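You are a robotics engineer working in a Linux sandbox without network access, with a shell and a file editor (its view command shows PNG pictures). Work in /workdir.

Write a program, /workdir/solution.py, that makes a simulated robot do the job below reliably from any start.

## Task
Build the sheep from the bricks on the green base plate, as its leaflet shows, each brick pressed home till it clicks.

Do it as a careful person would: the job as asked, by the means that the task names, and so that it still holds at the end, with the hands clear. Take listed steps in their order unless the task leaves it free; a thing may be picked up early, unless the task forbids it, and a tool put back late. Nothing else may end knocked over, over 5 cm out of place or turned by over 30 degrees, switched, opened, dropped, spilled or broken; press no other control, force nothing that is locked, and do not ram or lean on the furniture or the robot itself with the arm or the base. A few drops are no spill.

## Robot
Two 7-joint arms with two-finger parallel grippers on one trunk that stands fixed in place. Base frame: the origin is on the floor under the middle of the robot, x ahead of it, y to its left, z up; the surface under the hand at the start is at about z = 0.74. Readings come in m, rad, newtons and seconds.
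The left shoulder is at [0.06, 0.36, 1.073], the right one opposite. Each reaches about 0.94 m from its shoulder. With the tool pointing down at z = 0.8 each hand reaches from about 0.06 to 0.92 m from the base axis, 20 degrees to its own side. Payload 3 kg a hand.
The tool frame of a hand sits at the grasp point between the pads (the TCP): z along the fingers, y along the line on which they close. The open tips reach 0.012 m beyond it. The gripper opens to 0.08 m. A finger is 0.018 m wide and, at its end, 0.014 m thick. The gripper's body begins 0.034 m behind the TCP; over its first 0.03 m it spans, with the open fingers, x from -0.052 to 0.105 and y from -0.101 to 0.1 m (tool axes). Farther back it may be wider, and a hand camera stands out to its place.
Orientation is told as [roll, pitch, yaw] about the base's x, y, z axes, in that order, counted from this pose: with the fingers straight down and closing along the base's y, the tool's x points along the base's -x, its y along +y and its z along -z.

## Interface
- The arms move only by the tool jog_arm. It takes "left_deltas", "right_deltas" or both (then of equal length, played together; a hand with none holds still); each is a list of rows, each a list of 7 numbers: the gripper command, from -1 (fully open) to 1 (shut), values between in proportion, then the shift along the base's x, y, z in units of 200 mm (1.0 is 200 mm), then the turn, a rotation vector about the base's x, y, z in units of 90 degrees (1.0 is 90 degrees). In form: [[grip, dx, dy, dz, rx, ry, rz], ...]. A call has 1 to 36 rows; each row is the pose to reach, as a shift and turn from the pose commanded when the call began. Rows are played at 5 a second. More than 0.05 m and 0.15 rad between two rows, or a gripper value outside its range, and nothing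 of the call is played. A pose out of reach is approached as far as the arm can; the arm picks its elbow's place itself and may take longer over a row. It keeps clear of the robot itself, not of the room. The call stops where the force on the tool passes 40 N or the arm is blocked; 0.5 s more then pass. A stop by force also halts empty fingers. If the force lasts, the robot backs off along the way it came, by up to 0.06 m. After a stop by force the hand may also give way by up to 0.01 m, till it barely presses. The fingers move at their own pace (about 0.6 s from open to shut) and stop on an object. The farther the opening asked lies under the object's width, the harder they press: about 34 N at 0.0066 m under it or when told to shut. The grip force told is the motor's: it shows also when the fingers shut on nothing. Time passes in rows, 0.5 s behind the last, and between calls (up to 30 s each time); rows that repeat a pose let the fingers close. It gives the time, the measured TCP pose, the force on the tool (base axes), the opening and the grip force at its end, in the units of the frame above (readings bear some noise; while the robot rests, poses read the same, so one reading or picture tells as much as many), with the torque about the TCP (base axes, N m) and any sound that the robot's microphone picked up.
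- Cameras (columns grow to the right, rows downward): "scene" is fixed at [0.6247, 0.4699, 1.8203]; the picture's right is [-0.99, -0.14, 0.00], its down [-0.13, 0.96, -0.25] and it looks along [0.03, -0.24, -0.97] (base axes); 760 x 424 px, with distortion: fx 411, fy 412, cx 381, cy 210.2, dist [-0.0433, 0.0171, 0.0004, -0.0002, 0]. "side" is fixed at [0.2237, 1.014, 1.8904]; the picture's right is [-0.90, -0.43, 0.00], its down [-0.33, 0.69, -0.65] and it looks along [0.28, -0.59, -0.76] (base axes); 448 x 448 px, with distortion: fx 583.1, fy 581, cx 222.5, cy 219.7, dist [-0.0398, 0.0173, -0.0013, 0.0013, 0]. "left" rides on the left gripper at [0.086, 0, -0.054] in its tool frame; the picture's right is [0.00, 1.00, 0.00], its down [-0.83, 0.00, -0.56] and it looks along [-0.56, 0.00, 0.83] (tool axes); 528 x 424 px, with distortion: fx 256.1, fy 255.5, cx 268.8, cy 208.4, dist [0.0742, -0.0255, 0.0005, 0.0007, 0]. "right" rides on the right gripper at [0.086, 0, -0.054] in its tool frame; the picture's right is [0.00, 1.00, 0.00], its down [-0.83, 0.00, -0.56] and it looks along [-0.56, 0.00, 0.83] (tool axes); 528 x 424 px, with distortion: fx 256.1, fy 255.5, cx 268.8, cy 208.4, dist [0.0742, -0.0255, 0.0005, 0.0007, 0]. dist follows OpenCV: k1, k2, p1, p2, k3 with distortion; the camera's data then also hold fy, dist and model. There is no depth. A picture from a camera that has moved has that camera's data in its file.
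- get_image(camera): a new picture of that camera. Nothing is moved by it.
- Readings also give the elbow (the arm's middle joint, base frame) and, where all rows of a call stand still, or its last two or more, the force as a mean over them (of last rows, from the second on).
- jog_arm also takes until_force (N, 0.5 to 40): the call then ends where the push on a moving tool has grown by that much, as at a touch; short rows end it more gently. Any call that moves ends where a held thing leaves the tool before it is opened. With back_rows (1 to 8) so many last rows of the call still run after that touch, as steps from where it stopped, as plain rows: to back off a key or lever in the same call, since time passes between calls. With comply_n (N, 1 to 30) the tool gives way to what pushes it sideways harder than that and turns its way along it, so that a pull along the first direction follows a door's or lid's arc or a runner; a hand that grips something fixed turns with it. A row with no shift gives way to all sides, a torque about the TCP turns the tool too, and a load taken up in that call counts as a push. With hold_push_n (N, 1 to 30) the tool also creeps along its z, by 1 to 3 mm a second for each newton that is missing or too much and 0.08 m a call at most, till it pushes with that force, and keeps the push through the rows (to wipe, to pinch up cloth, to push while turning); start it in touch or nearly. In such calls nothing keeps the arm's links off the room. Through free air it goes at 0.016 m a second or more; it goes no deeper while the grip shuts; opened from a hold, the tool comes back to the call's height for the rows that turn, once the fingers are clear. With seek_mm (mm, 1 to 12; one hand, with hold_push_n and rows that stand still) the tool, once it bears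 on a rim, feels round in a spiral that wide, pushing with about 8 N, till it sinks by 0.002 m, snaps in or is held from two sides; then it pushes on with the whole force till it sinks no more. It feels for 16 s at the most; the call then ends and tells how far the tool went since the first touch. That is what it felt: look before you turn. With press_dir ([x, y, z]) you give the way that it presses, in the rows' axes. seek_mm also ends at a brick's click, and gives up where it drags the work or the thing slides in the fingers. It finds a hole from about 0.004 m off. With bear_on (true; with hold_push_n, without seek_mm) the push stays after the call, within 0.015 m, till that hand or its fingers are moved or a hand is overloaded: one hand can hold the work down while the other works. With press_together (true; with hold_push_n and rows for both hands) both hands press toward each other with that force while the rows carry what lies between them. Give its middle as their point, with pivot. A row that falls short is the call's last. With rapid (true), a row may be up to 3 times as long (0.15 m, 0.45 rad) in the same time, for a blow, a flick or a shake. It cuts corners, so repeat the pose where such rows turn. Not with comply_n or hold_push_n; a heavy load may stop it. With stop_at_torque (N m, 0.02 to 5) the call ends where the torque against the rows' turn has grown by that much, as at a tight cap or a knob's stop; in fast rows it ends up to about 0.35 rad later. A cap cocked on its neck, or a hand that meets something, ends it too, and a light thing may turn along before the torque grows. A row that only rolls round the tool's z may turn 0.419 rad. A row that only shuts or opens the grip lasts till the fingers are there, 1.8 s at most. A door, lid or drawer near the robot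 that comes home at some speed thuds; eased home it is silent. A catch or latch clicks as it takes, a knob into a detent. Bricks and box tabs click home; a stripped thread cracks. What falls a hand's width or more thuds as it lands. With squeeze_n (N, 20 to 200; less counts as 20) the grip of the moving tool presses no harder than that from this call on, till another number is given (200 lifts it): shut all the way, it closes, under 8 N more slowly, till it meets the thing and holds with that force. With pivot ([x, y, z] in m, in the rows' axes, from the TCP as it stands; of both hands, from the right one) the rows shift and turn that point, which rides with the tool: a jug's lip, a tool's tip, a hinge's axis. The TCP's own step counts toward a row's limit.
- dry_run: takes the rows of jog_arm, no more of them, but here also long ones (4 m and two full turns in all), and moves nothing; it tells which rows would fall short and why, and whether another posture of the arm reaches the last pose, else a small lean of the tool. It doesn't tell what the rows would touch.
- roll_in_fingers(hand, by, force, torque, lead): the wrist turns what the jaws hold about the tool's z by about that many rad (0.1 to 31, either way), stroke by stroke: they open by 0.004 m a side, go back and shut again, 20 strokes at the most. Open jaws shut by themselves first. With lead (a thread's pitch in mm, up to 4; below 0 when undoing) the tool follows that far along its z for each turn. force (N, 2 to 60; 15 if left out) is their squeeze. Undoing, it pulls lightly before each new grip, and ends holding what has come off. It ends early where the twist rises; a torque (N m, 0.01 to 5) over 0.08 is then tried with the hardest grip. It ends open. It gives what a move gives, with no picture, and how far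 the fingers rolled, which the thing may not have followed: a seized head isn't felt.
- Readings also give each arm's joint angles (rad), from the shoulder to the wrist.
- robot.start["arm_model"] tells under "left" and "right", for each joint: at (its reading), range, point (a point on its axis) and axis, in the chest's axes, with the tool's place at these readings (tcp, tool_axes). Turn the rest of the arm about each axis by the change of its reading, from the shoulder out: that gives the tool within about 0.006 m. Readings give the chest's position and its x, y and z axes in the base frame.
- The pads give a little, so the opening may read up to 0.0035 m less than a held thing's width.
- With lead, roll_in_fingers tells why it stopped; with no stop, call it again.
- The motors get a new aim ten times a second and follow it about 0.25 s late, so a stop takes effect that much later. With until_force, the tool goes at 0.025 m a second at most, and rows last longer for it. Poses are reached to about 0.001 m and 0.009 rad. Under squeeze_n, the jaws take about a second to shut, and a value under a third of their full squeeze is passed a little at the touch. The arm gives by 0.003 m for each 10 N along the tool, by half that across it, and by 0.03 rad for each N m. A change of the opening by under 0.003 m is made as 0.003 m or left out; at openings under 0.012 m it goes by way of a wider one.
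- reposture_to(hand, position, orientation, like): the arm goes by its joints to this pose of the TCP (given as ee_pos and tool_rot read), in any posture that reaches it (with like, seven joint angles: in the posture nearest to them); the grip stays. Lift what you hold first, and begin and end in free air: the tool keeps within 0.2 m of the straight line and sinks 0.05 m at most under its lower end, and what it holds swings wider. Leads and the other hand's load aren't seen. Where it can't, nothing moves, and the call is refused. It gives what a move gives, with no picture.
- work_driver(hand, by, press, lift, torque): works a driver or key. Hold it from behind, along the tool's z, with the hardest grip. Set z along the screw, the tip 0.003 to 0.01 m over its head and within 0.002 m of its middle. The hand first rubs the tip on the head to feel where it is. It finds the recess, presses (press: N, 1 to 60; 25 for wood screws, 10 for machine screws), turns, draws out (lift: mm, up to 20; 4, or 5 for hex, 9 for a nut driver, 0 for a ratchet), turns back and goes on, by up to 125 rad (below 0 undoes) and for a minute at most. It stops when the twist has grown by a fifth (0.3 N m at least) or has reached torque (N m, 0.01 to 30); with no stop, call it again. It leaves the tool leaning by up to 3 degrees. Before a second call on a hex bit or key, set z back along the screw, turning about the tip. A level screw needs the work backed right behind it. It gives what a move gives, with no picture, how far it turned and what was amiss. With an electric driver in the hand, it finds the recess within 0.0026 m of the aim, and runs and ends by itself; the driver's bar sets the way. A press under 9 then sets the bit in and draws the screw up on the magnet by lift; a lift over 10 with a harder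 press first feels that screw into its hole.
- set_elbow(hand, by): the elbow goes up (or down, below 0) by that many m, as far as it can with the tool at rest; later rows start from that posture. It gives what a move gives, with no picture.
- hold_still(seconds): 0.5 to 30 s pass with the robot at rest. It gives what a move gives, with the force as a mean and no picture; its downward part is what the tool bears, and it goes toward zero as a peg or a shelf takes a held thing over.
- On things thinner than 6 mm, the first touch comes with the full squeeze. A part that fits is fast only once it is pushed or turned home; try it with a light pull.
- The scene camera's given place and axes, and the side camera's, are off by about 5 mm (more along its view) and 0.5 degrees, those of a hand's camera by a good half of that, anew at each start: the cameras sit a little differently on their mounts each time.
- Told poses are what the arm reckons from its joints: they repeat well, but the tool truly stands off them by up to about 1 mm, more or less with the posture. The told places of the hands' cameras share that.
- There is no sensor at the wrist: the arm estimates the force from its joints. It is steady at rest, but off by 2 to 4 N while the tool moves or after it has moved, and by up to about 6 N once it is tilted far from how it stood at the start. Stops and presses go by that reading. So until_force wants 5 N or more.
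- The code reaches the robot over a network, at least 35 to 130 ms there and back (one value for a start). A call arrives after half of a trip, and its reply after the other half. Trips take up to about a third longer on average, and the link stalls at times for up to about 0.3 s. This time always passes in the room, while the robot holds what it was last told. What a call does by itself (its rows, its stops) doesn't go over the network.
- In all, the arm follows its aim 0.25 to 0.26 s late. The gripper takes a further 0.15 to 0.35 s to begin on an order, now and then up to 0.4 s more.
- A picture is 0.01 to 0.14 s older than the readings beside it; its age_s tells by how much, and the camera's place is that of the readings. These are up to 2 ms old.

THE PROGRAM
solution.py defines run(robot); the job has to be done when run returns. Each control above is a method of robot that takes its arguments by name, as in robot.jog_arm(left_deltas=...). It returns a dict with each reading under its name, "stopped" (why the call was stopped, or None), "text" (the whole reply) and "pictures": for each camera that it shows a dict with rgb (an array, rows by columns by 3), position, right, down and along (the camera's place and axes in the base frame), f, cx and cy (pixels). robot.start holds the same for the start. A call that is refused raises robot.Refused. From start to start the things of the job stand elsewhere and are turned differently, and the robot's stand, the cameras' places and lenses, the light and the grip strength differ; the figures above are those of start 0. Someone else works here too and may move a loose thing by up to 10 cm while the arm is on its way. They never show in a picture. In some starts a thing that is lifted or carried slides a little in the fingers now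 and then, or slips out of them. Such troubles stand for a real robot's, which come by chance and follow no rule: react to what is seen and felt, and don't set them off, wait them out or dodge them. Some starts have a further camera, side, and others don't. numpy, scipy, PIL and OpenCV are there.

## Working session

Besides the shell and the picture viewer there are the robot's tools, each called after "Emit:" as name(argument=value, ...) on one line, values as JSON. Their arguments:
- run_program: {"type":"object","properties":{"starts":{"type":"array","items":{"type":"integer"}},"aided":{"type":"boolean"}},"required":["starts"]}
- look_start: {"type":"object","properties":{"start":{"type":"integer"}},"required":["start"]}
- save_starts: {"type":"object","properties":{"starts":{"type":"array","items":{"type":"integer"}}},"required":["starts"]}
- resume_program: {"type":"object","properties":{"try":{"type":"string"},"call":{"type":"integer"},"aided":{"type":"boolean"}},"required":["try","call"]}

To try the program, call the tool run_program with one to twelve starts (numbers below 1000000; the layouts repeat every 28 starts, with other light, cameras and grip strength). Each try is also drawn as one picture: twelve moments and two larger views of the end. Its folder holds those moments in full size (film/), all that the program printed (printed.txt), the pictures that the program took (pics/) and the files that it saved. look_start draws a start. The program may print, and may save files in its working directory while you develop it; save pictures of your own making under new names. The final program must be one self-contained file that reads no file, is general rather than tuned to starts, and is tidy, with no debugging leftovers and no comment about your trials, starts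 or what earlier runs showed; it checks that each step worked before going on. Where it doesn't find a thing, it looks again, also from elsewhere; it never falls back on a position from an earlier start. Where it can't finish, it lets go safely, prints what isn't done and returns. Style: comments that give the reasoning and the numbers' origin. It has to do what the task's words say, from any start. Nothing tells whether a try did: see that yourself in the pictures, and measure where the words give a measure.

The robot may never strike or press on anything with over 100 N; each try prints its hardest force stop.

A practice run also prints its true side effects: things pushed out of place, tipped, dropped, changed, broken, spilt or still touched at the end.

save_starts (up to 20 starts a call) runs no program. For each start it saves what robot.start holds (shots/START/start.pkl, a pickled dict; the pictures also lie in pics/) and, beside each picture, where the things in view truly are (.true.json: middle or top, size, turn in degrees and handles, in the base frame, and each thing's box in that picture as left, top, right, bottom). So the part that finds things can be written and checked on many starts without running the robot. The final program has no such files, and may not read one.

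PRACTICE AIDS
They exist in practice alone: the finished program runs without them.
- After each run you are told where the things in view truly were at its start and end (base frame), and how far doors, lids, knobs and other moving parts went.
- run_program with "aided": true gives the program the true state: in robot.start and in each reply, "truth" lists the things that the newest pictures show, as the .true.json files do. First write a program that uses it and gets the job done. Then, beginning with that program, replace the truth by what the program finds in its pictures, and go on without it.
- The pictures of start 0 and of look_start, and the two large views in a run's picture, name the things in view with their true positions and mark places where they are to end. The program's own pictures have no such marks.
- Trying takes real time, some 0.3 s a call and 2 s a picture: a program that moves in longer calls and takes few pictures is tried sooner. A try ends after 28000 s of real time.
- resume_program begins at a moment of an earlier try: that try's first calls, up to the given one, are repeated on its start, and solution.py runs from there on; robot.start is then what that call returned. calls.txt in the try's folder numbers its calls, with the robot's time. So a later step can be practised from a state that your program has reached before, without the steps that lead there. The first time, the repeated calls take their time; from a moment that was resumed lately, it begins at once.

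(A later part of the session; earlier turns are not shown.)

View /workdir/pics/m_scene_0.png

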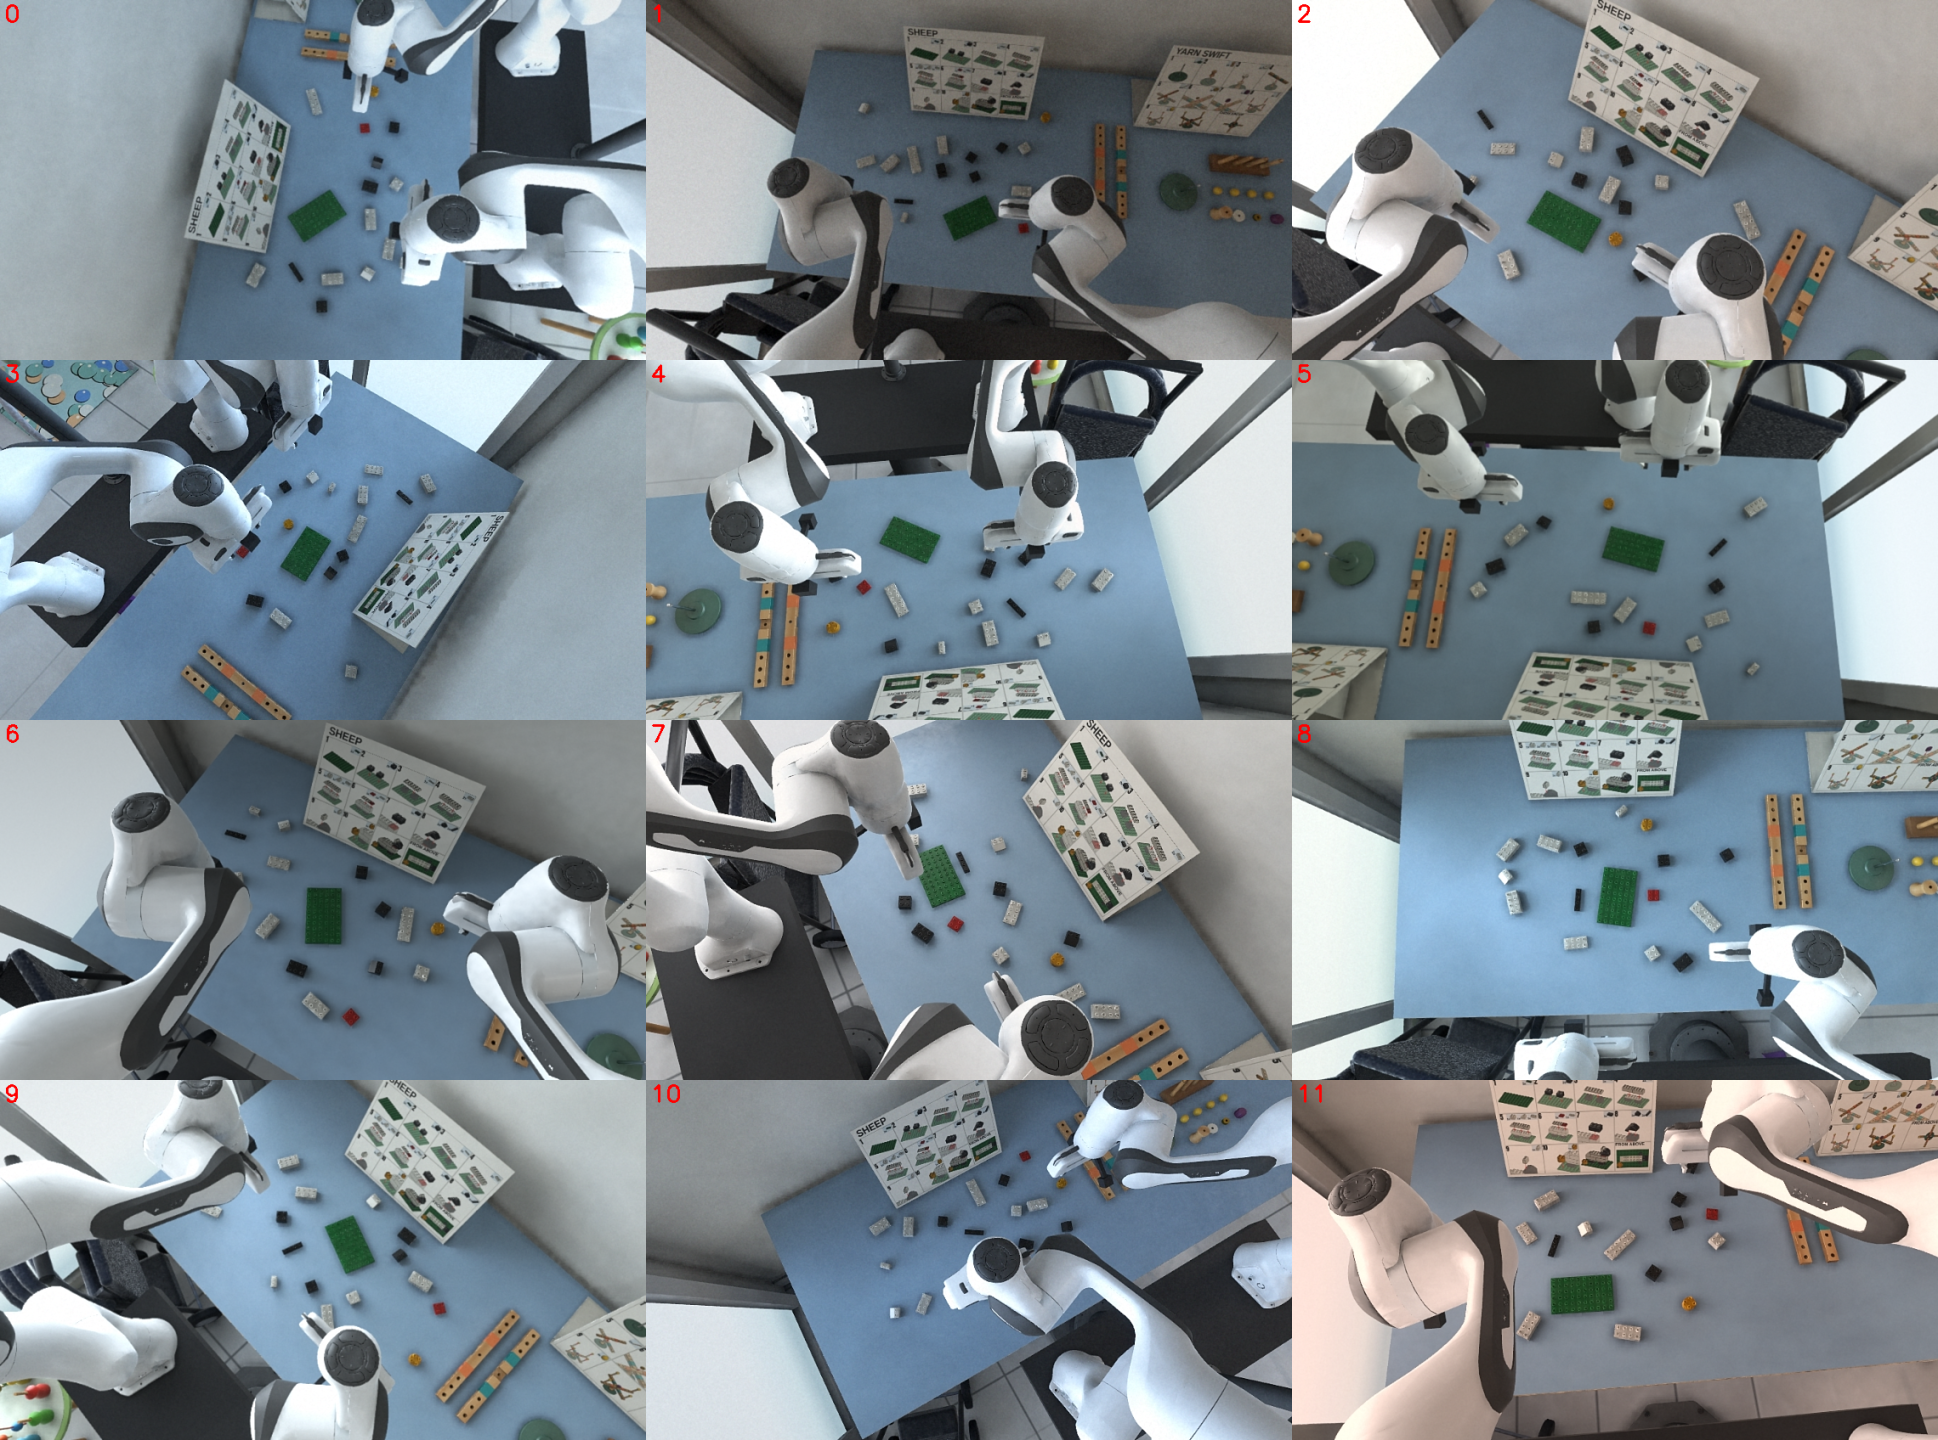

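View /workdir/pics/m_scene_1.png

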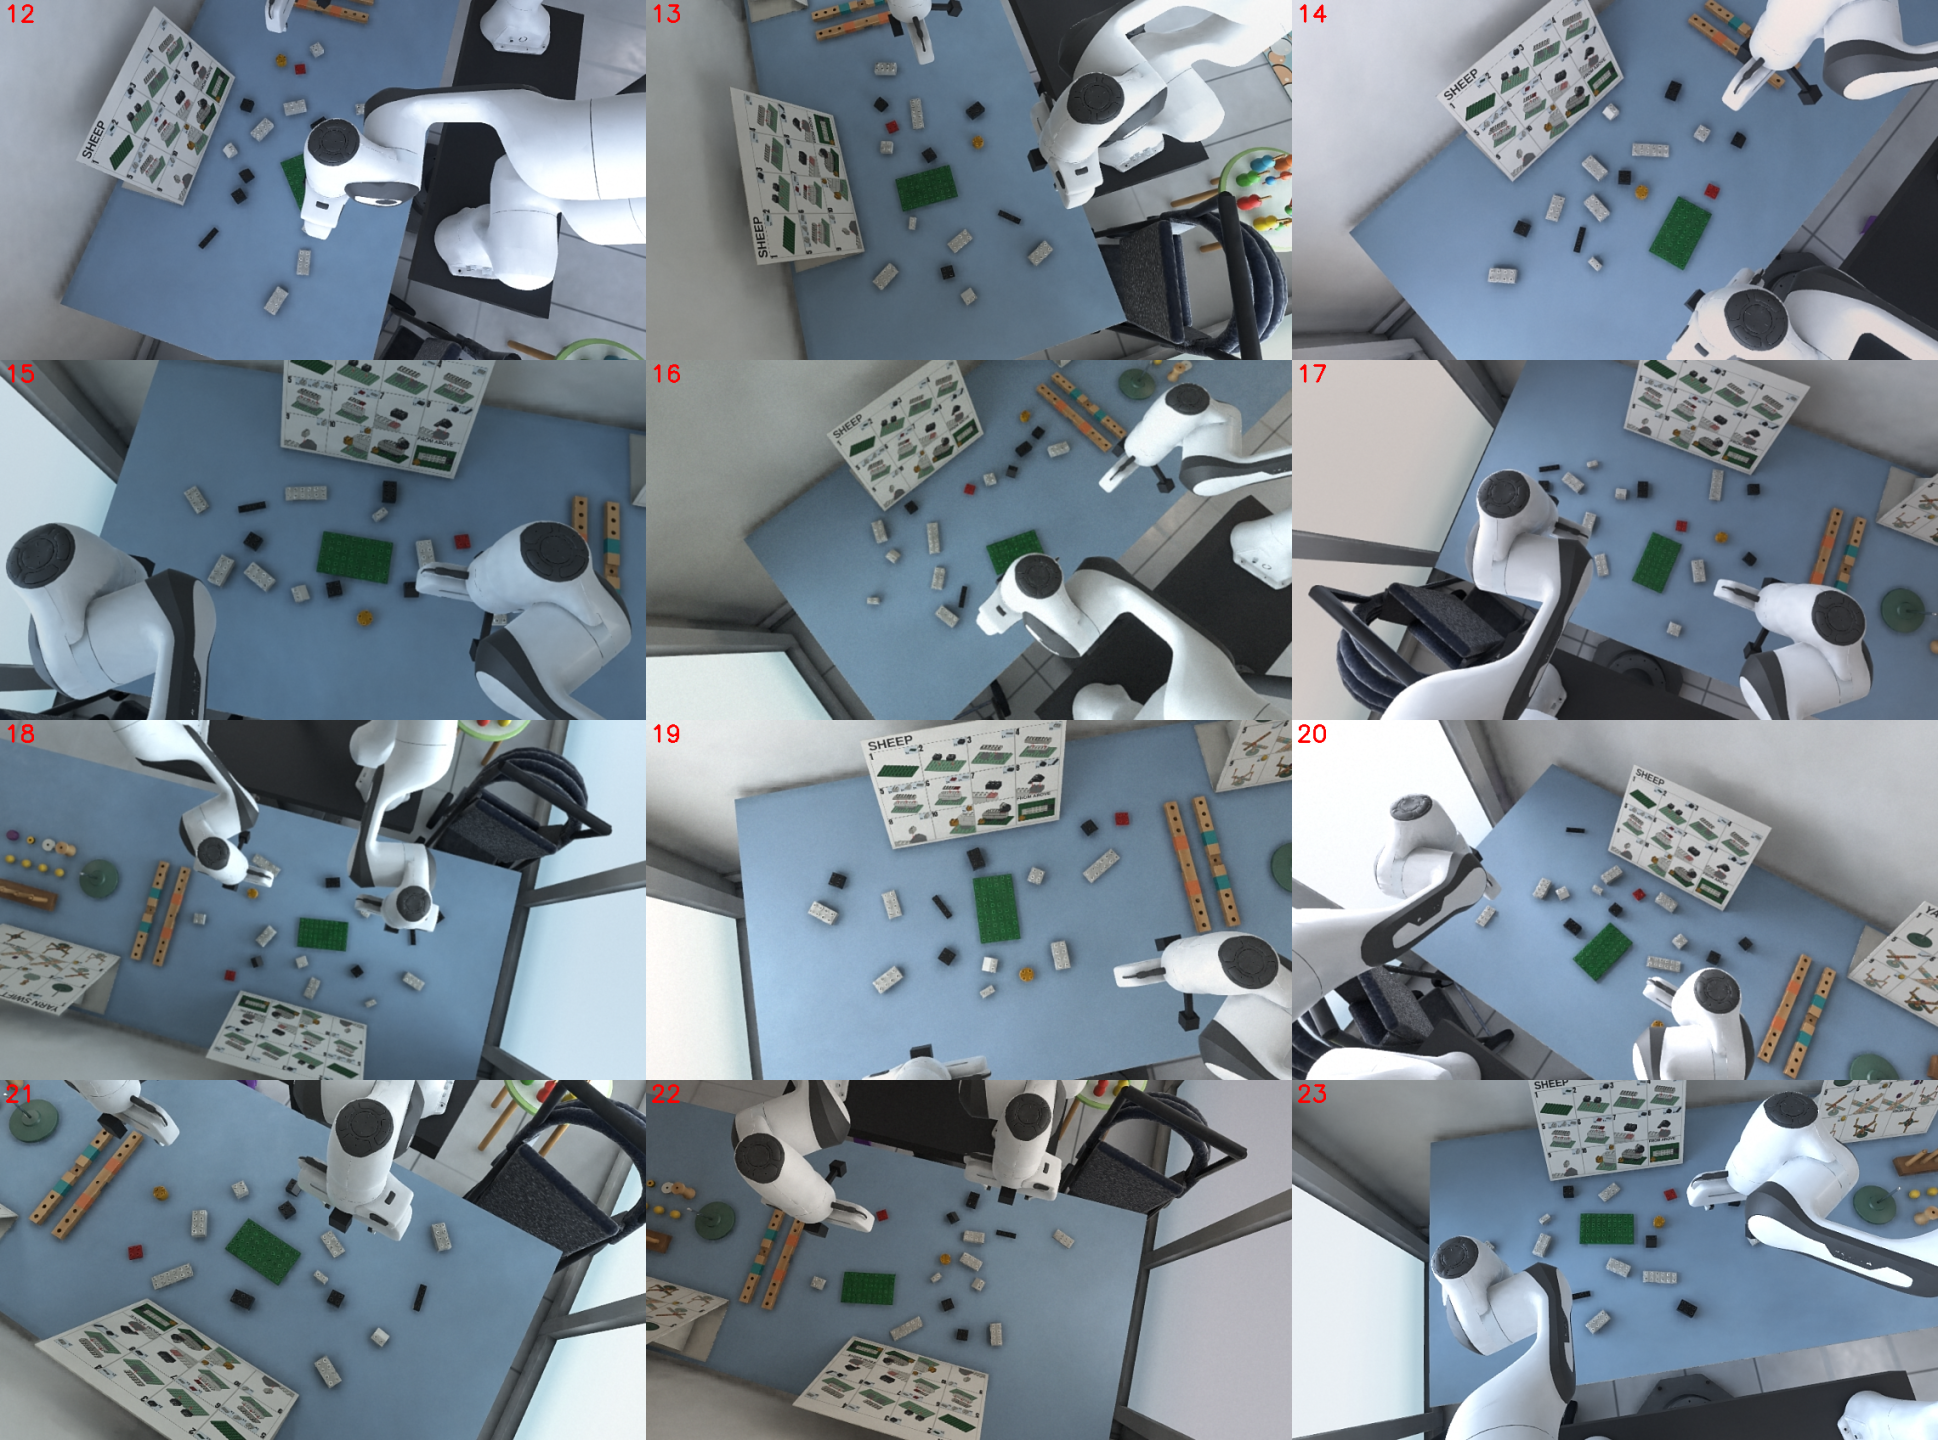

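View /workdir/pics/m_scene_2.png

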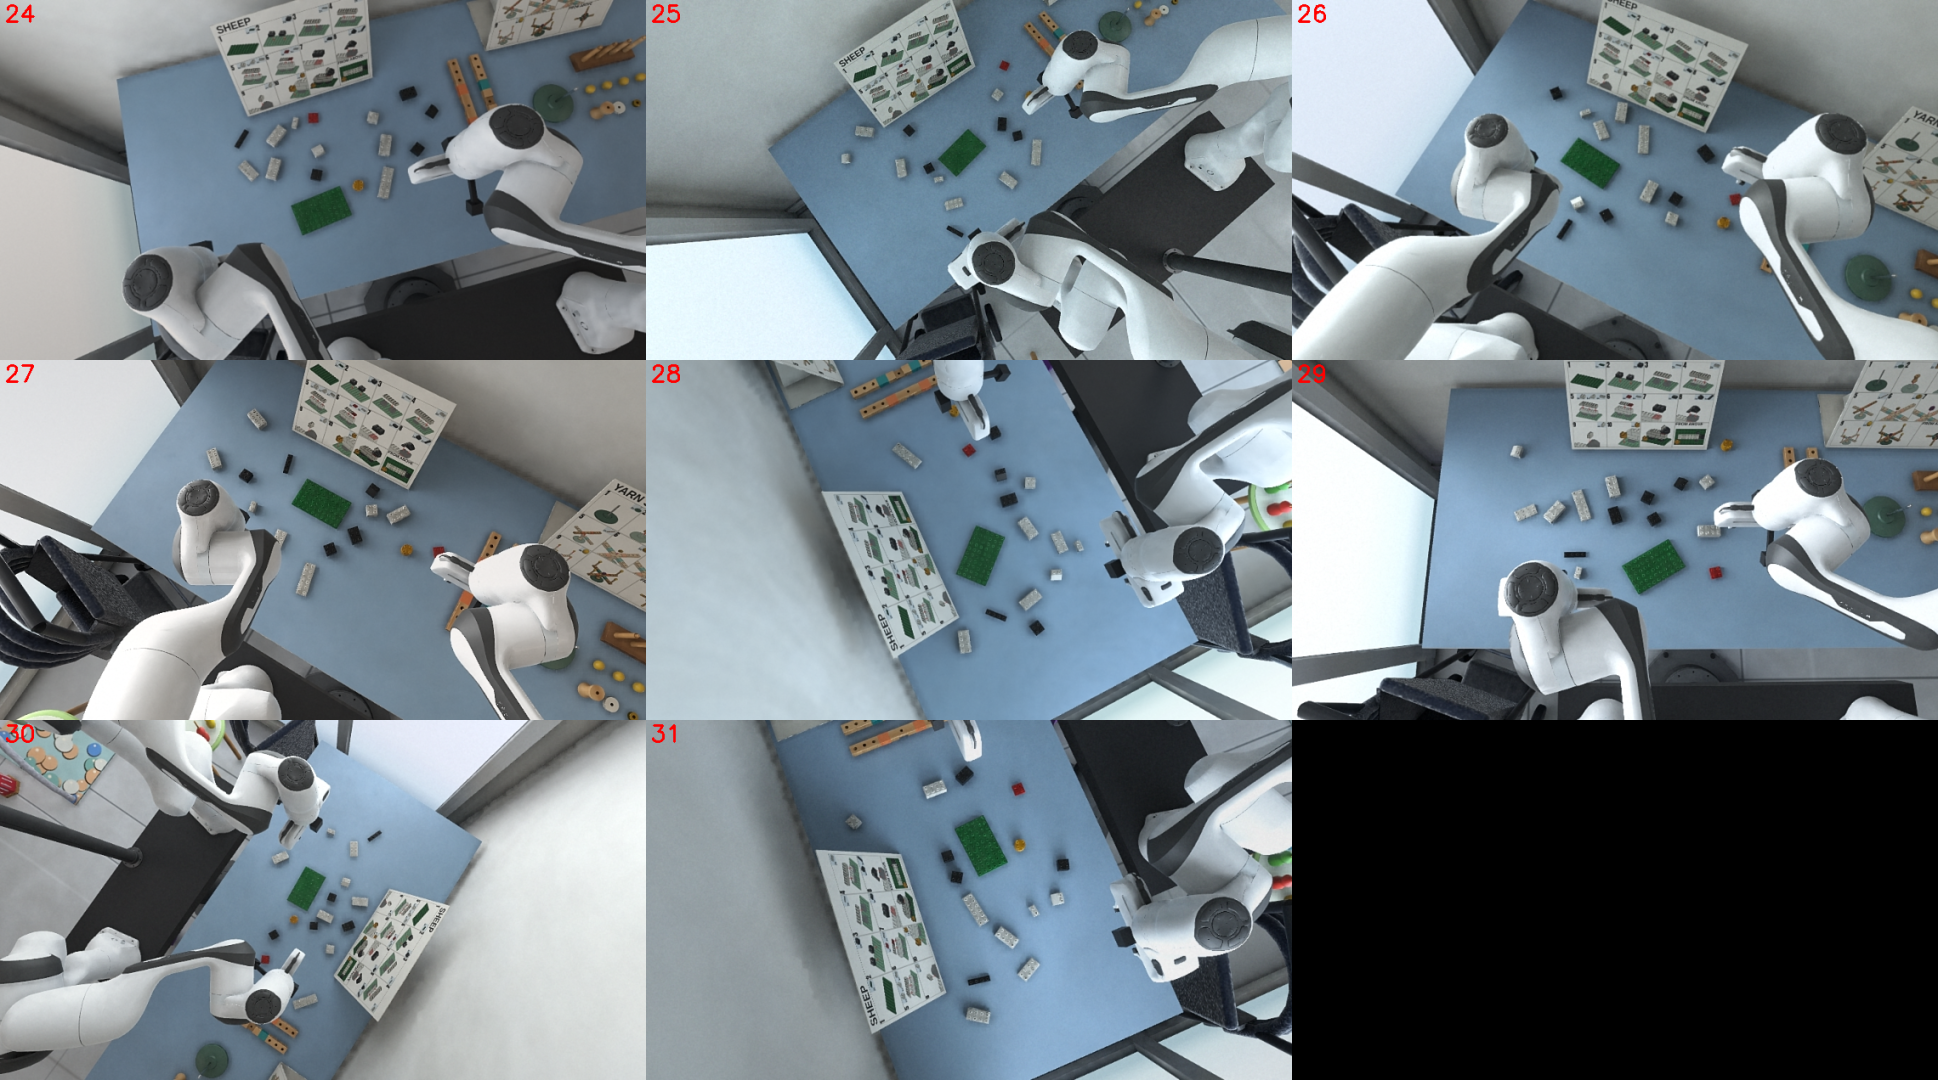

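```bash
cd /workdir; cat > util.py <<'E'
import pickle, numpy as np, cv2, json
def load(i): return pickle.load(open(f'/workdir/shots/{i}/start.pkl','rb'))
def truth(i):
    th={}
    for c in ('scene','left','right','side'):
        try: t=json.load(open(f'/workdir/shots/{i}/pics/000_{c}.true.json'))['things']
        except Exception as e: continue
        for x in t: th[(x['name'],tuple(x['centre']))]=x
    return list(th.values())
def K(p): return np.array([[p['f'],0,p['cx']],[0,p['fy'],p['cy']],[0,0,1.]])
def Rm(p): return np.array([p['right'],p['down'],p['along']],float)
def ray(p,uv):
    n=cv2.undistortPoints(np.array(uv,float).reshape(-1,1,2),K(p),np.array(p['dist'],float)).reshape(-1,2)
    return np.c_[n,np.ones(len(n))]@Rm(p)
def onz(p,uv,z):
    r=ray(p,uv); o=np.array(p['position']); return o+r*((z-o[2])/r[:,2])[:,None]
def proj(p,X):
    c=(np.array(X,float).reshape(-1,3)-p['position'])@Rm(p).T
    return cv2.projectPoints(c,np.zeros(3),np.zeros(3),K(p),np.array(p['dist'],float))[0].reshape(-1,2)
def tri(pa,ua,pb,ub):
    a=ray(pa,ua)[0];b=ray(pb,ub)[0]
    t=np.linalg.lstsq(np.c_[a,-b],np.array(pb['position'])-pa['position'],rcond=None)[0]
    return (pa['position']+a*t[0]+pb['position']+b*t[1])/2
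E
python3 - <<'E'
from util import *
s=load(0);P=s['pictures']
cv2.imwrite('pics/a.png',np.hstack([cv2.resize(P['scene']['rgb'][60:330,180:380],None,fx=3,fy=3,interpolation=cv2.INTER_CUBIC),cv2.resize(P['side']['rgb'][50:320,0:220],None,fx=3,fy=3,interpolation=cv2.INTER_CUBIC)])[:,:,::-1])
for i in range(28):
    t=truth(i); c=np.array([x['centre'] for x in t]); s=load(i)
    d=np.linalg.norm(c[:,None,:2]-c[None,:,:2],axis=2)+np.eye(16)*9
    sh=np.linalg.norm(c[:,:2]-[0.06,0.36],axis=1); sr=np.linalg.norm(c[:,:2]-[0.06,-0.36],axis=1)
    print(i,c.min(0),c.max(0),'mind %.3f'%d.min(),'Lreach %.2f..%.2f'%(sh.min(),sh.max()),'R %.2f %.2f'%(sr.min(),sr.max()),s['left_ee_pos'],s['right_ee_pos'],s['left_tool_rot'],s['chest position'], set(x['tilt'] for x in t))
E
```

```text
0 [ 0.402 -0.132  0.745] [0.832 0.576 0.752] mind 0.057 Lreach 0.35..0.81 R 0.54 1.17 [0.456, 0.376, 1.0534] [0.5978, -0.0155, 0.9871] [0.0, 0.0, 0.0] [0.0001, 0.0001, 1.073] {0}
1 [ 0.473 -0.01   0.745] [0.873 0.645 0.752] mind 0.054 Lreach 0.42..0.89 R 0.58 1.28 [0.4634, 0.515, 1.0579] [0.4816, 0.0581, 1.0287] [0.0, 0.0, 0.0] [0.0, -0.0, 1.073] {0}
2 [ 0.363 -0.08   0.745] [0.773 0.641 0.752] mind 0.059 Lreach 0.30..0.84 R 0.59 1.15 [0.388, 0.4035, 1.0207] [0.4845, -0.0182, 1.0608] [0.0, 0.0, 0.0] [-0.0001, -0.0, 1.073] {0}
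3 [ 0.364 -0.051  0.745] [0.883 0.608 0.752] mind 0.069 Lreach 0.31..0.92 R 0.52 1.19 [0.406, 0.3849, 1.0101] [0.482, 0.0535, 1.0435] [0.002, 0.0, -0.002] [-0.0, 0.0, 1.0731] {0}
4 [ 0.484 -0.187  0.745] [0.81  0.585 0.752] mind 0.082 Lreach 0.46..0.86 R 0.54 1.12 [0.6096, 0.3379, 1.0058] [0.6537, -0.1094, 1.0489] [0.0, 0.0, 0.0] [-0.0001, -0.0001, 1.0729] {0}
5 [ 0.381 -0.052  0.745] [0.831 0.723 0.752] mind 0.078 Lreach 0.33..0.84 R 0.59 1.30 [0.41, 0.4286, 1.0543] [0.4849, 0.018, 0.9971] [0.0, 0.0, 0.0] [-0.0001, 0.0001, 1.073] {0}
6 [0.377 0.063 0.745] [0.791 0.709 0.752] mind 0.072 Lreach 0.33..0.81 R 0.63 1.29 [0.4245, 0.5085, 1.071] [0.6098, 0.0111, 1.0348] [0.0, 0.0, 0.0] [0.0001, -0.0, 1.073] {0}
7 [ 0.439 -0.214  0.745] [0.915 0.557 0.752] mind 0.069 Lreach 0.39..0.90 R 0.65 1.19 [0.4663, 0.245, 1.0766] [0.5009, -0.1708, 1.0796] [0.0, 0.0, 0.0] [-0.0, -0.0001, 1.0731] {0}
8 [0.445 0.034 0.745] [0.878 0.664 0.752] mind 0.076 Lreach 0.42..0.82 R 0.66 1.24 [0.3202, 0.4292, 1.0682] [0.4812, 0.064, 0.9756] [-0.002, 0.0, 0.0] [-0.0001, 0.0, 1.0729] {0}
9 [ 0.429 -0.187  0.745] [0.821 0.554 0.752] mind 0.064 Lreach 0.39..0.83 R 0.53 1.09 [0.5342, 0.4232, 1.0608] [0.4091, -0.0321, 1.0696] [0.0, 0.0, 0.0] [-0.0001, -0.0001, 1.0729] {0}
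10 [0.438 0.067 0.745] [0.781 0.767 0.752] mind 0.075 Lreach 0.39..0.79 R 0.65 1.27 [0.4229, 0.49, 1.0511] [0.5888, 0.1083, 0.9808] [0.0, 0.002, 0.0] [0.0001, -0.0001, 1.0728] {0}
11 [ 0.388 -0.078  0.745] [0.864 0.549 0.752] mind 0.075 Lreach 0.37..0.90 R 0.55 1.10 [0.4518, 0.4959, 1.0772] [0.6388, 0.0145, 1.0797] [0.0, 0.0, 0.0] [0.0001, -0.0001, 1.0728] {0}
12 [ 0.391 -0.094  0.745] [0.75  0.65  0.752] mind 0.062 Lreach 0.41..0.75 R 0.53 1.12 [0.416, 0.4013, 1.0038] [0.6538, -0.0266, 0.9824] [0.0, 0.0, 0.0] [0.0, 0.0001, 1.073] {0}
13 [ 0.371 -0.07   0.745] [0.782 0.645 0.752] mind 0.067 Lreach 0.38..0.74 R 0.62 1.15 [0.3462, 0.4398, 1.0567] [0.521, 0.0427, 1.0077] [0.0, -0.002, 0.005] [-0.0, -0.0002, 1.0729] {0}
14 [ 0.521 -0.04   0.745] [0.874 0.627 0.752] mind 0.059 Lreach 0.47..0.84 R 0.60 1.21 [0.3767, 0.3983, 0.9947] [0.5952, 0.0186, 1.0795] [0.0, 0.0, 0.0] [0.0001, -0.0, 1.0731] {0}
15 [ 0.451 -0.082  0.745] [0.749 0.628 0.752] mind 0.060 Lreach 0.42..0.71 R 0.52 1.15 [0.3781, 0.5554, 1.0395] [0.4823, 0.0492, 1.0047] [0.0, 0.0, 0.0] [-0.0, -0.0003, 1.073] {0}
16 [ 0.528 -0.13   0.745] [0.861 0.636 0.752] mind 0.072 Lreach 0.49..0.94 R 0.68 1.19 [0.4349, 0.3667, 1.0038] [0.4815, -0.0568, 0.9988] [0.0, 0.0, -0.002] [-0.0001, -0.0, 1.0729] {0}
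17 [ 0.352 -0.098  0.745] [0.831 0.569 0.752] mind 0.062 Lreach 0.39..0.87 R 0.50 1.11 [0.4786, 0.4311, 1.0522] [0.4834, -0.0384, 1.0417] [0.0, 0.0, -0.002] [-0.0, -0.0002, 1.0731] {0}
18 [ 0.408 -0.113  0.745] [0.786 0.638 0.752] mind 0.087 Lreach 0.36..0.80 R 0.54 1.14 [0.4855, 0.4527, 1.0362] [0.4842, 0.0278, 0.9828] [0.0, 0.0, 0.002] [0.0001, -0.0001, 1.073] {0}
19 [ 0.493 -0.077  0.745] [0.847 0.687 0.752] mind 0.062 Lreach 0.43..0.90 R 0.70 1.26 [0.3844, 0.4684, 1.0094] [0.4848, 0.0182, 0.981] [-0.002, 0.002, 0.004] [-0.0001, 0.0002, 1.073] {0}
20 [ 0.461 -0.134  0.745] [0.873 0.585 0.752] mind 0.067 Lreach 0.46..0.90 R 0.52 1.21 [0.4686, 0.5164, 1.0413] [0.4826, -0.0539, 0.9783] [0.0, 0.002, -0.003] [-0.0001, -0.0002, 1.0731] {0}
21 [ 0.386 -0.051  0.745] [0.799 0.628 0.752] mind 0.061 Lreach 0.41..0.83 R 0.66 1.16 [0.5461, 0.4248, 1.0122] [0.5977, -0.0118, 1.014] [0.0, 0.0, 0.0] [-0.0001, 0.0, 1.0729] {0}
22 [ 0.315 -0.126  0.745] [0.759 0.578 0.752] mind 0.064 Lreach 0.27..0.80 R 0.52 1.03 [0.3909, 0.3696, 1.0652] [0.5638, 0.0186, 1.0845] [0.0, 0.0, 0.0] [0.0, 0.0, 1.073] {0}
23 [ 0.417 -0.18   0.745] [0.823 0.602 0.752] mind 0.066 Lreach 0.36..0.83 R 0.55 1.14 [0.4635, 0.4863, 0.9888] [0.5741, -0.0058, 1.0783] [0.0, 0.0, 0.0] [0.0, 0.0001, 1.0729] {0}
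24 [ 0.495 -0.088  0.745] [0.788 0.516 0.752] mind 0.059 Lreach 0.44..0.83 R 0.65 1.13 [0.401, 0.5697, 1.0575] [0.4835, 0.0405, 1.0429] [0.0, 0.0, 0.0] [0.0001, 0.0001, 1.0728] {0}
25 [0.403 0.021 0.745] [0.9   0.713 0.752] mind 0.054 Lreach 0.38..0.88 R 0.63 1.34 [0.3239, 0.4977, 1.0775] [0.5474, 0.0753, 0.9836] [-0.002, -0.002, 0.001] [0.0, -0.0001, 1.073] {0}
26 [ 0.395 -0.057  0.745] [0.803 0.597 0.752] mind 0.061 Lreach 0.34..0.78 R 0.63 1.19 [0.4335, 0.454, 0.9817] [0.6142, -0.0352, 1.0847] [0.0, 0.0, 0.0] [-0.0001, -0.0001, 1.0728] {0}
27 [0.35  0.073 0.745] [0.779 0.821 0.752] mind 0.066 Lreach 0.35..0.83 R 0.75 1.35 [0.3902, 0.5465, 0.976] [0.5382, 0.0341, 1.0419] [-0.002, 0.002, -0.002] [0.0, -0.0, 1.073] {0}
```

View /workdir/pics/a.png

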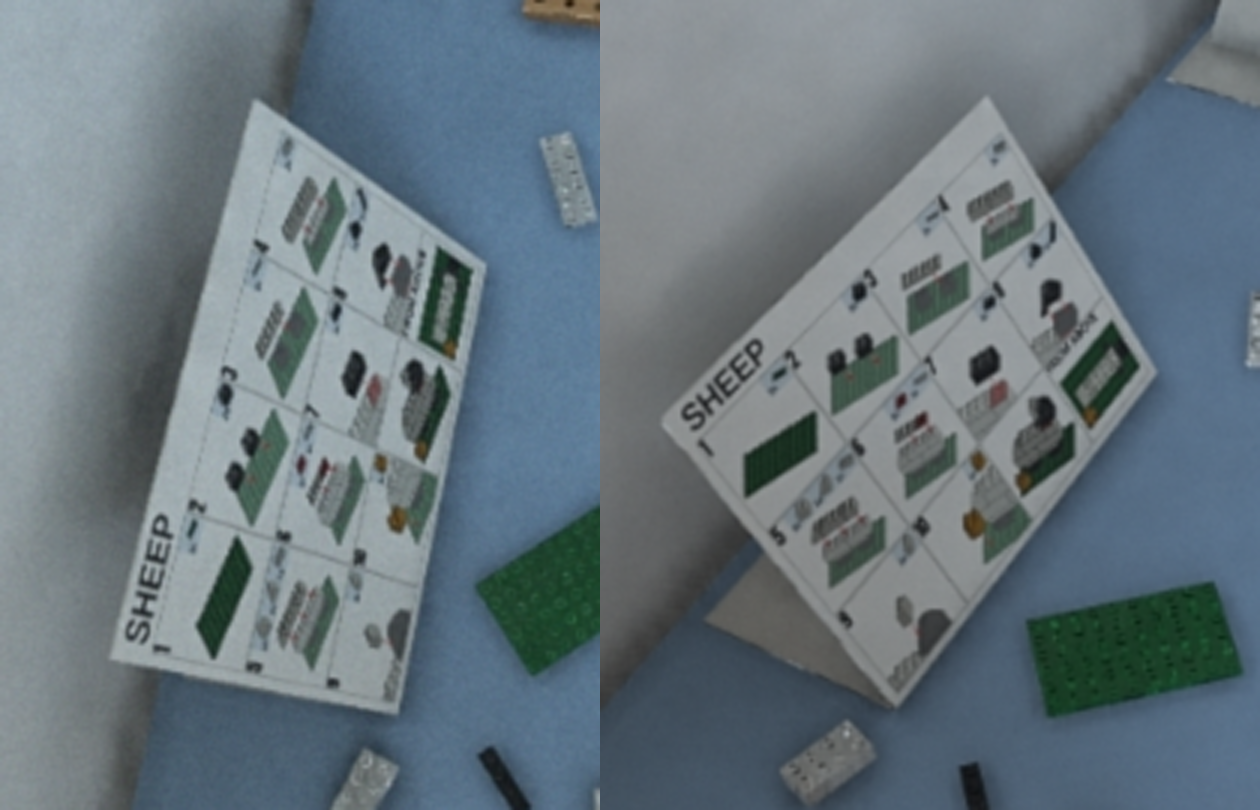

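Emit:
look_start(start=19)

```text
clock: 0.0
left_ee_pos: [0.3844, 0.4684, 1.0094]
left_tool_rot: [-0.002, 0.002, 0.004]
left_contact_force: [0.0, 0.0, 0.0]
left_ft_torque: [0.0, 0.0, 0.0]
left_opening: 0.08
left_grip_force: 0.0
left_joint angles: [-0.347, -0.571, 0.024, 2.793, 0.019, 0.922, -0.333]
left_elbow: [-0.0351, 0.3241, 1.3831]
right_ee_pos: [0.4848, 0.0182, 0.981]
right_tool_rot: [0.0, 0.0, 0.0]
right_contact_force: [0.0, 0.0, 0.0]
right_ft_torque: [0.0, 0.0, 0.0]
right_opening: 0.08
right_grip_force: 0.0
right_joint angles: [0.646, 0.166, 0.086, 2.103, -0.017, 0.874, 0.74]
right_elbow: [0.162, -0.274, 1.3709]
chest position: [-0.0001, 0.0002, 1.073]
chest axes: [[1.0, 0.0, 0.0], [0.0, 1.0, 0.0], [0.0, 0.0, 1.0]]
pictures: runs/003_start19/pics/000_scene.png, runs/003_start19/pics/000_right.png, runs/003_start19/pics/000_left.png, runs/003_start19/pics/000_side.png
```

```bash
cd /workdir; python3 - <<'E'
from util import *
s=load(0);P=s['pictures']
sc=lambda u,v:(u/3+180-1/3,v/3+60-1/3); sd=lambda u,v:((u-600)/3-1/3,v/3+50-1/3)
for a,b in (((110,659),(661,423)),((254,98),(987,95)),((487,264),(1158,374)),((398,715),(897,707))):
    print(tri(P['scene'],sc(*a),P['side'],sd(*b)))
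E
```

```text
[0.95458988 0.45051396 1.01767666]
[0.93913667 0.04798632 1.03132432]
[0.79436218 0.0476549  0.77269638]
[0.80364009 0.45545079 0.77430404]
```

View /workdir/runs/003_start19/pics/000_scene.png

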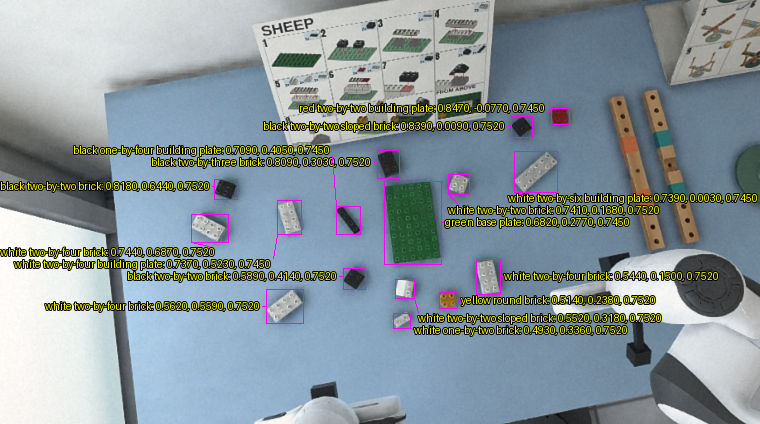

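```bash
cd /workdir; python3 - <<'E'
from util import *
s=load(0);P=s['pictures']
sc=lambda u,v:(u/3+180-1/3,v/3+60-1/3); sd=lambda u,v:((u-600)/3-1/3,v/3+50-1/3)
print(onz(P['scene'],[sc(487,264),sc(398,715)],0.74)); print(onz(P['side'],[sd(1158,374),sd(897,707)],0.74))
print(onz(P['scene'],[sc(254,98),sc(110,659)],1.0)); print(onz(P['side'],[sd(987,95),sd(661,423)],1.0))
print(onz(P['left'],[(95,288),(301,283)],0.74), onz(P['right'],[(294,258)],0.74))
E
cat > solution.py <<'E'
import numpy as np, pickle
from scipy.spatial.transform import Rotation as Rot
R0=np.diag([-1.,1,-1])
def pose(r,h): return np.array(r[h+'_ee_pos']), Rot.from_euler('xyz',r[h+'_tool_rot']).as_matrix()@R0
def run(robot):
    st={'r':robot.start}
    def move(h,p,R,g=-1):
        p0,Ra=pose(st['r'],h)
        d=np.array(p)-p0; w=Rot.from_matrix(R@Ra.T).as_rotvec()
        n=int(max(1,np.ceil(np.linalg.norm(d)/0.04),np.ceil(np.linalg.norm(w)/0.12)))
        rows=[[g,*(d*k/n/0.2),*(w*k/n/(np.pi/2))] for k in range(1,n+1)]
        rows.append(rows[-1])
        st['r']=robot.jog_arm(**{h+'_deltas':rows})
        return st['r']
    r=move('right',[0.45,-0.35,1.05],R0)
    print(r['text']); print(r.keys()); print(r['pictures'].keys() if 'pictures' in r else None)
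    R=Rot.from_euler('y',-26,degrees=True).as_matrix()@R0
    cam=np.array([0.086,0,-0.054])
    up=np.array([0.5,0,0.866]); n=np.array([-0.866,0,0.5])
    out=[]
    def shot(y,s,d):
        c=np.array([0.812,y,0.74])+up*s+n*d
        r=move('left',c-R@cam,R)
        g=robot.get_image(camera='left')
        print(y,s,d,r['stopped'],r['left_ee_pos'],r['clock'],g['clock'] if 'clock' in g else g.keys())
        out.append(g['pictures']['left'])
        return g
    g=shot(0.245,0.16,0.33); print(g['text'])
    for s,ys in ((0.225,(0.40,0.30,0.20,0.09)),(0.14,(0.09,0.20,0.30,0.40)),(0.06,(0.40,0.30,0.20,0.09))):
        for y in ys: shot(y,s,0.16)
    pickle.dump(out,open('leaf.pkl','wb'))
E
```

```text
[[0.79683053 0.03205315 0.74      ]
 [0.80593515 0.45242155 0.74      ]]
[[0.81371971 0.0220087  0.74      ]
 [0.82522358 0.44057242 0.74      ]]
[[0.94951043 0.02964266 1.        ]
 [0.95841836 0.4480263  1.        ]]
[[0.96732127 0.01435817 1.        ]
 [0.97332494 0.44044792 1.        ]]
[[0.82363357 0.00945938 0.74      ]
 [0.81303084 0.44625784 0.74      ]] [[0.8153318  0.02546649 0.74      ]]
```

Emit:
run_program(starts=[0])

```text
start 0: the program ran to its end; ended at 25 s after 27 calls; force stops 0; side effects: none; picture: runs/004_start0/film.png
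truly, at the start (base frame, m): green base plate middle [0.678, 0.313, 0.745], turned 41.0 degrees; black two-by-two brick middle [0.625, 0.576, 0.752], turned 101.0 degrees; black two-by-two brick middle [0.467, -0.011, 0.752], turned 179.0 degrees; white two-by-six building plate middle [0.744, -0.069, 0.745], turned -66.0 degrees; white two-by-four brick middle [0.832, 0.516, 0.752], turned 71.0 degrees; white two-by-four brick middle [0.605, 0.495, 0.752], turned 12.0 degrees; white two-by-four brick middle [0.513, 0.304, 0.752], turned 99.0 degrees; white two-by-two sloped brick middle [0.503, 0.465, 0.752], turned 66.0 degrees; white two-by-two brick middle [0.443, 0.182, 0.752], turned 150.0 degrees; white two-by-four building plate middle [0.447, 0.384, 0.745], turned 86.0 degrees; red two-by-two building plate middle [0.562, 0.003, 0.745], turned -78.0 degrees; black two-by-three brick middle [0.525, 0.201, 0.752], turned -9.0 degrees; black one-by-four building plate middle [0.716, 0.491, 0.745], turned 132.0 degrees; black two-by-two sloped brick middle [0.511, 0.119, 0.752], turned 79.0 degrees; white one-by-two brick middle [0.402, 0.419, 0.752], turned -93.0 degrees; yellow round brick middle [0.547, -0.132, 0.752], turned -100.0 degrees
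truly, at the end (base frame, m): green base plate middle [0.678, 0.313, 0.745], turned 41.0 degrees; black two-by-two brick middle [0.625, 0.576, 0.752], turned 101.0 degrees; black two-by-two brick middle [0.467, -0.011, 0.752], turned 179.0 degrees; white two-by-six building plate middle [0.744, -0.069, 0.745], turned -66.0 degrees; white two-by-four brick middle [0.832, 0.516, 0.752], turned 71.0 degrees; white two-by-four brick middle [0.605, 0.495, 0.752], turned 12.0 degrees; white two-by-four brick middle [0.513, 0.304, 0.752], turned 99.0 degrees; white two-by-two sloped brick middle [0.503, 0.465, 0.752], turned 66.0 degrees; white two-by-two brick middle [0.443, 0.182, 0.752], turned 150.0 degrees; white two-by-four building plate middle [0.447, 0.384, 0.745], turned 86.0 degrees; red two-by-two building plate middle [0.562, 0.003, 0.745], turned -78.0 degrees; black two-by-three brick middle [0.525, 0.201, 0.752], turned -9.0 degrees; black one-by-four building plate middle [0.716, 0.491, 0.745], turned 132.0 degrees; black two-by-two sloped brick middle [0.511, 0.119, 0.752], turned 79.0 degrees; white one-by-two brick middle [0.402, 0.419, 0.752], turned -93.0 degrees; yellow round brick middle [0.547, -0.132, 0.752], turned -100.0 degrees
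533]
left_tool_rot: [0.0, 0.0, 0.0]
left_contact_force: [0.3, 0.5, 0.1]
left_ft_torque: [-0.01, 0.12, 0.09]
left_opening: 0.08
left_grip_force: 0.0
left_joint angles: [-0.08, -0.443, 0.038, 2.573, 0.019, 1.012, -0.056]
left_elbow: [-0.0009, 0.3518, 1.3939]
right_ee_pos: [0.4498, -0.3499, 1.0498]
right_tool_rot: [0.0, 0.0, 0.0]
right_contact_force: [0.6, 1.3, 1.0]
right_ft_torque: [0.02, 0.19, -0.03]
right_opening: 0.08
right_grip_force: 0.2
right_joint angles: [0.201, -0.468, -0.168, 2.595, -0.089, 1.009, 0.098]
right_elbow: [-0.0061, -0.387, 1.3918]
right joints allow a turn about the tool's z of: [2.967, -4.538]
chest position: [0.0001, 0.0001, 1.073]
chest axes: [[1.0, -0.0001, -0.0001], [0.0001, 1.0, 0.0], [0.0001, 0.0, 1.0]]
dict_keys(['stopped', 'text', 'clock', 'left_ee_pos', 'left_tool_rot', 'left_contact_force', 'left_ft_torque', 'left_opening', 'left_grip_force', 'left_joint angles', 'left_elbow', 'right_ee_pos', 'right_tool_rot', 'right_contact_force', 'right_ft_torque', 'right_opening', 'right_grip_force', 'right_joint angles', 'right_elbow', "right joints allow a turn about the tool's z of", 'chest position', 'chest axes', 'pictures'])
dict_keys([])
0.245 0.16 0.33 None [0.7075, 0.2449, 1.0327] 5.3 dict_keys(['stopped', 'text', 'taken', 'pictures'])
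taken
0.4 0.225 0.16 None [0.8863, 0.4006, 1.0038] 7.6 dict_keys(['stopped', 'text', 'taken', 'pictures'])
0.3 0.225 0.16 None [0.8871, 0.2992, 1.0048] 9.3 dict_keys(['stopped', 'text', 'taken', 'pictures'])
0.2 0.225 0.16 None [0.8865, 0.2002, 1.0034] 10.8 dict_keys(['stopped', 'text', 'taken', 'pictures'])
0.09 0.225 0.16 None [0.8868, 0.0904, 1.004] 12.5 dict_keys(['stopped', 'text', 'taken', 'pictures'])
0.09 0.14 0.16 None [0.8444, 0.0898, 0.9306] 14.0 dict_keys(['stopped', 'text', 'taken', 'pictures'])
0.2 0.14 0.16 None [0.8446, 0.2, 0.9305] 15.7 dict_keys(['stopped', 'text', 'taken', 'pictures'])
0.3 0.14 0.16 None [0.8445, 0.3002, 0.9302] 17.4 dict_keys(['stopped', 'text', 'taken', 'pictures'])
0.4 0.14 0.16 None [0.8447, 0.4003, 0.9306] 18.9 dict_keys(['stopped', 'text', 'taken', 'pictures'])
0.4 0.06 0.16 None [0.8042, 0.4001, 0.8611] 20.4 dict_keys(['stopped', 'text', 'taken', 'pictures'])
0.3 0.06 0.16 None [0.8045, 0.2991, 0.8608] 22.0 dict_keys(['stopped', 'text', 'taken', 'pictures'])
0.2 0.06 0.16 None [0.8043, 0.2001, 0.8616] 23.5 dict_keys(['stopped', 'text', 'taken', 'pictures'])
0.09 0.06 0.16 None [0.8048, 0.09, 0.8603] 25.2 dict_keys(['stopped', 'text', 'taken', 'pictures'])
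```

```bash
cd /workdir; ls runs/004_start0 runs/004_start0/pics; cat runs/004_start0/calls.txt | head; python3 - <<'E'
from util import *
L=pickle.load(open('runs/004_start0/leaf.pkl','rb'))
cv2.imwrite('pics/a.png',cv2.resize(L[0]['rgb'][::-1,::-1,::-1],None,fx=2.5,fy=2.5,interpolation=cv2.INTER_CUBIC))
E
```

```text
runs/004_start0:
calls.txt
film
film.png
leaf.pkl
pics
printed.txt
solution.py

runs/004_start0/pics:
000_left.json
000_left.png
000_right.json
000_right.png
000_scene.json
000_scene.png
000_side.json
000_side.png
004_left.json
004_left.png
006_left.json
006_left.png
008_left.json
008_left.png
011_left.json
011_left.png
013_left.json
013_left.png
015_left.json
015_left.png
017_left.json
017_left.png
020_left.json
020_left.png
022_left.json
022_left.png
024_left.json
024_left.png
026_left.json
026_left.png
029_left.json
029_left.png
031_left.json
031_left.png
1 2.8 s jog_arm
2 5.3 s jog_arm
3 5.4 s get_image
4 7.6 s jog_arm
5 7.7 s get_image
6 9.3 s jog_arm
7 9.4 s get_image
8 10.8 s jog_arm
9 10.9 s get_image
10 12.5 s jog_arm
```

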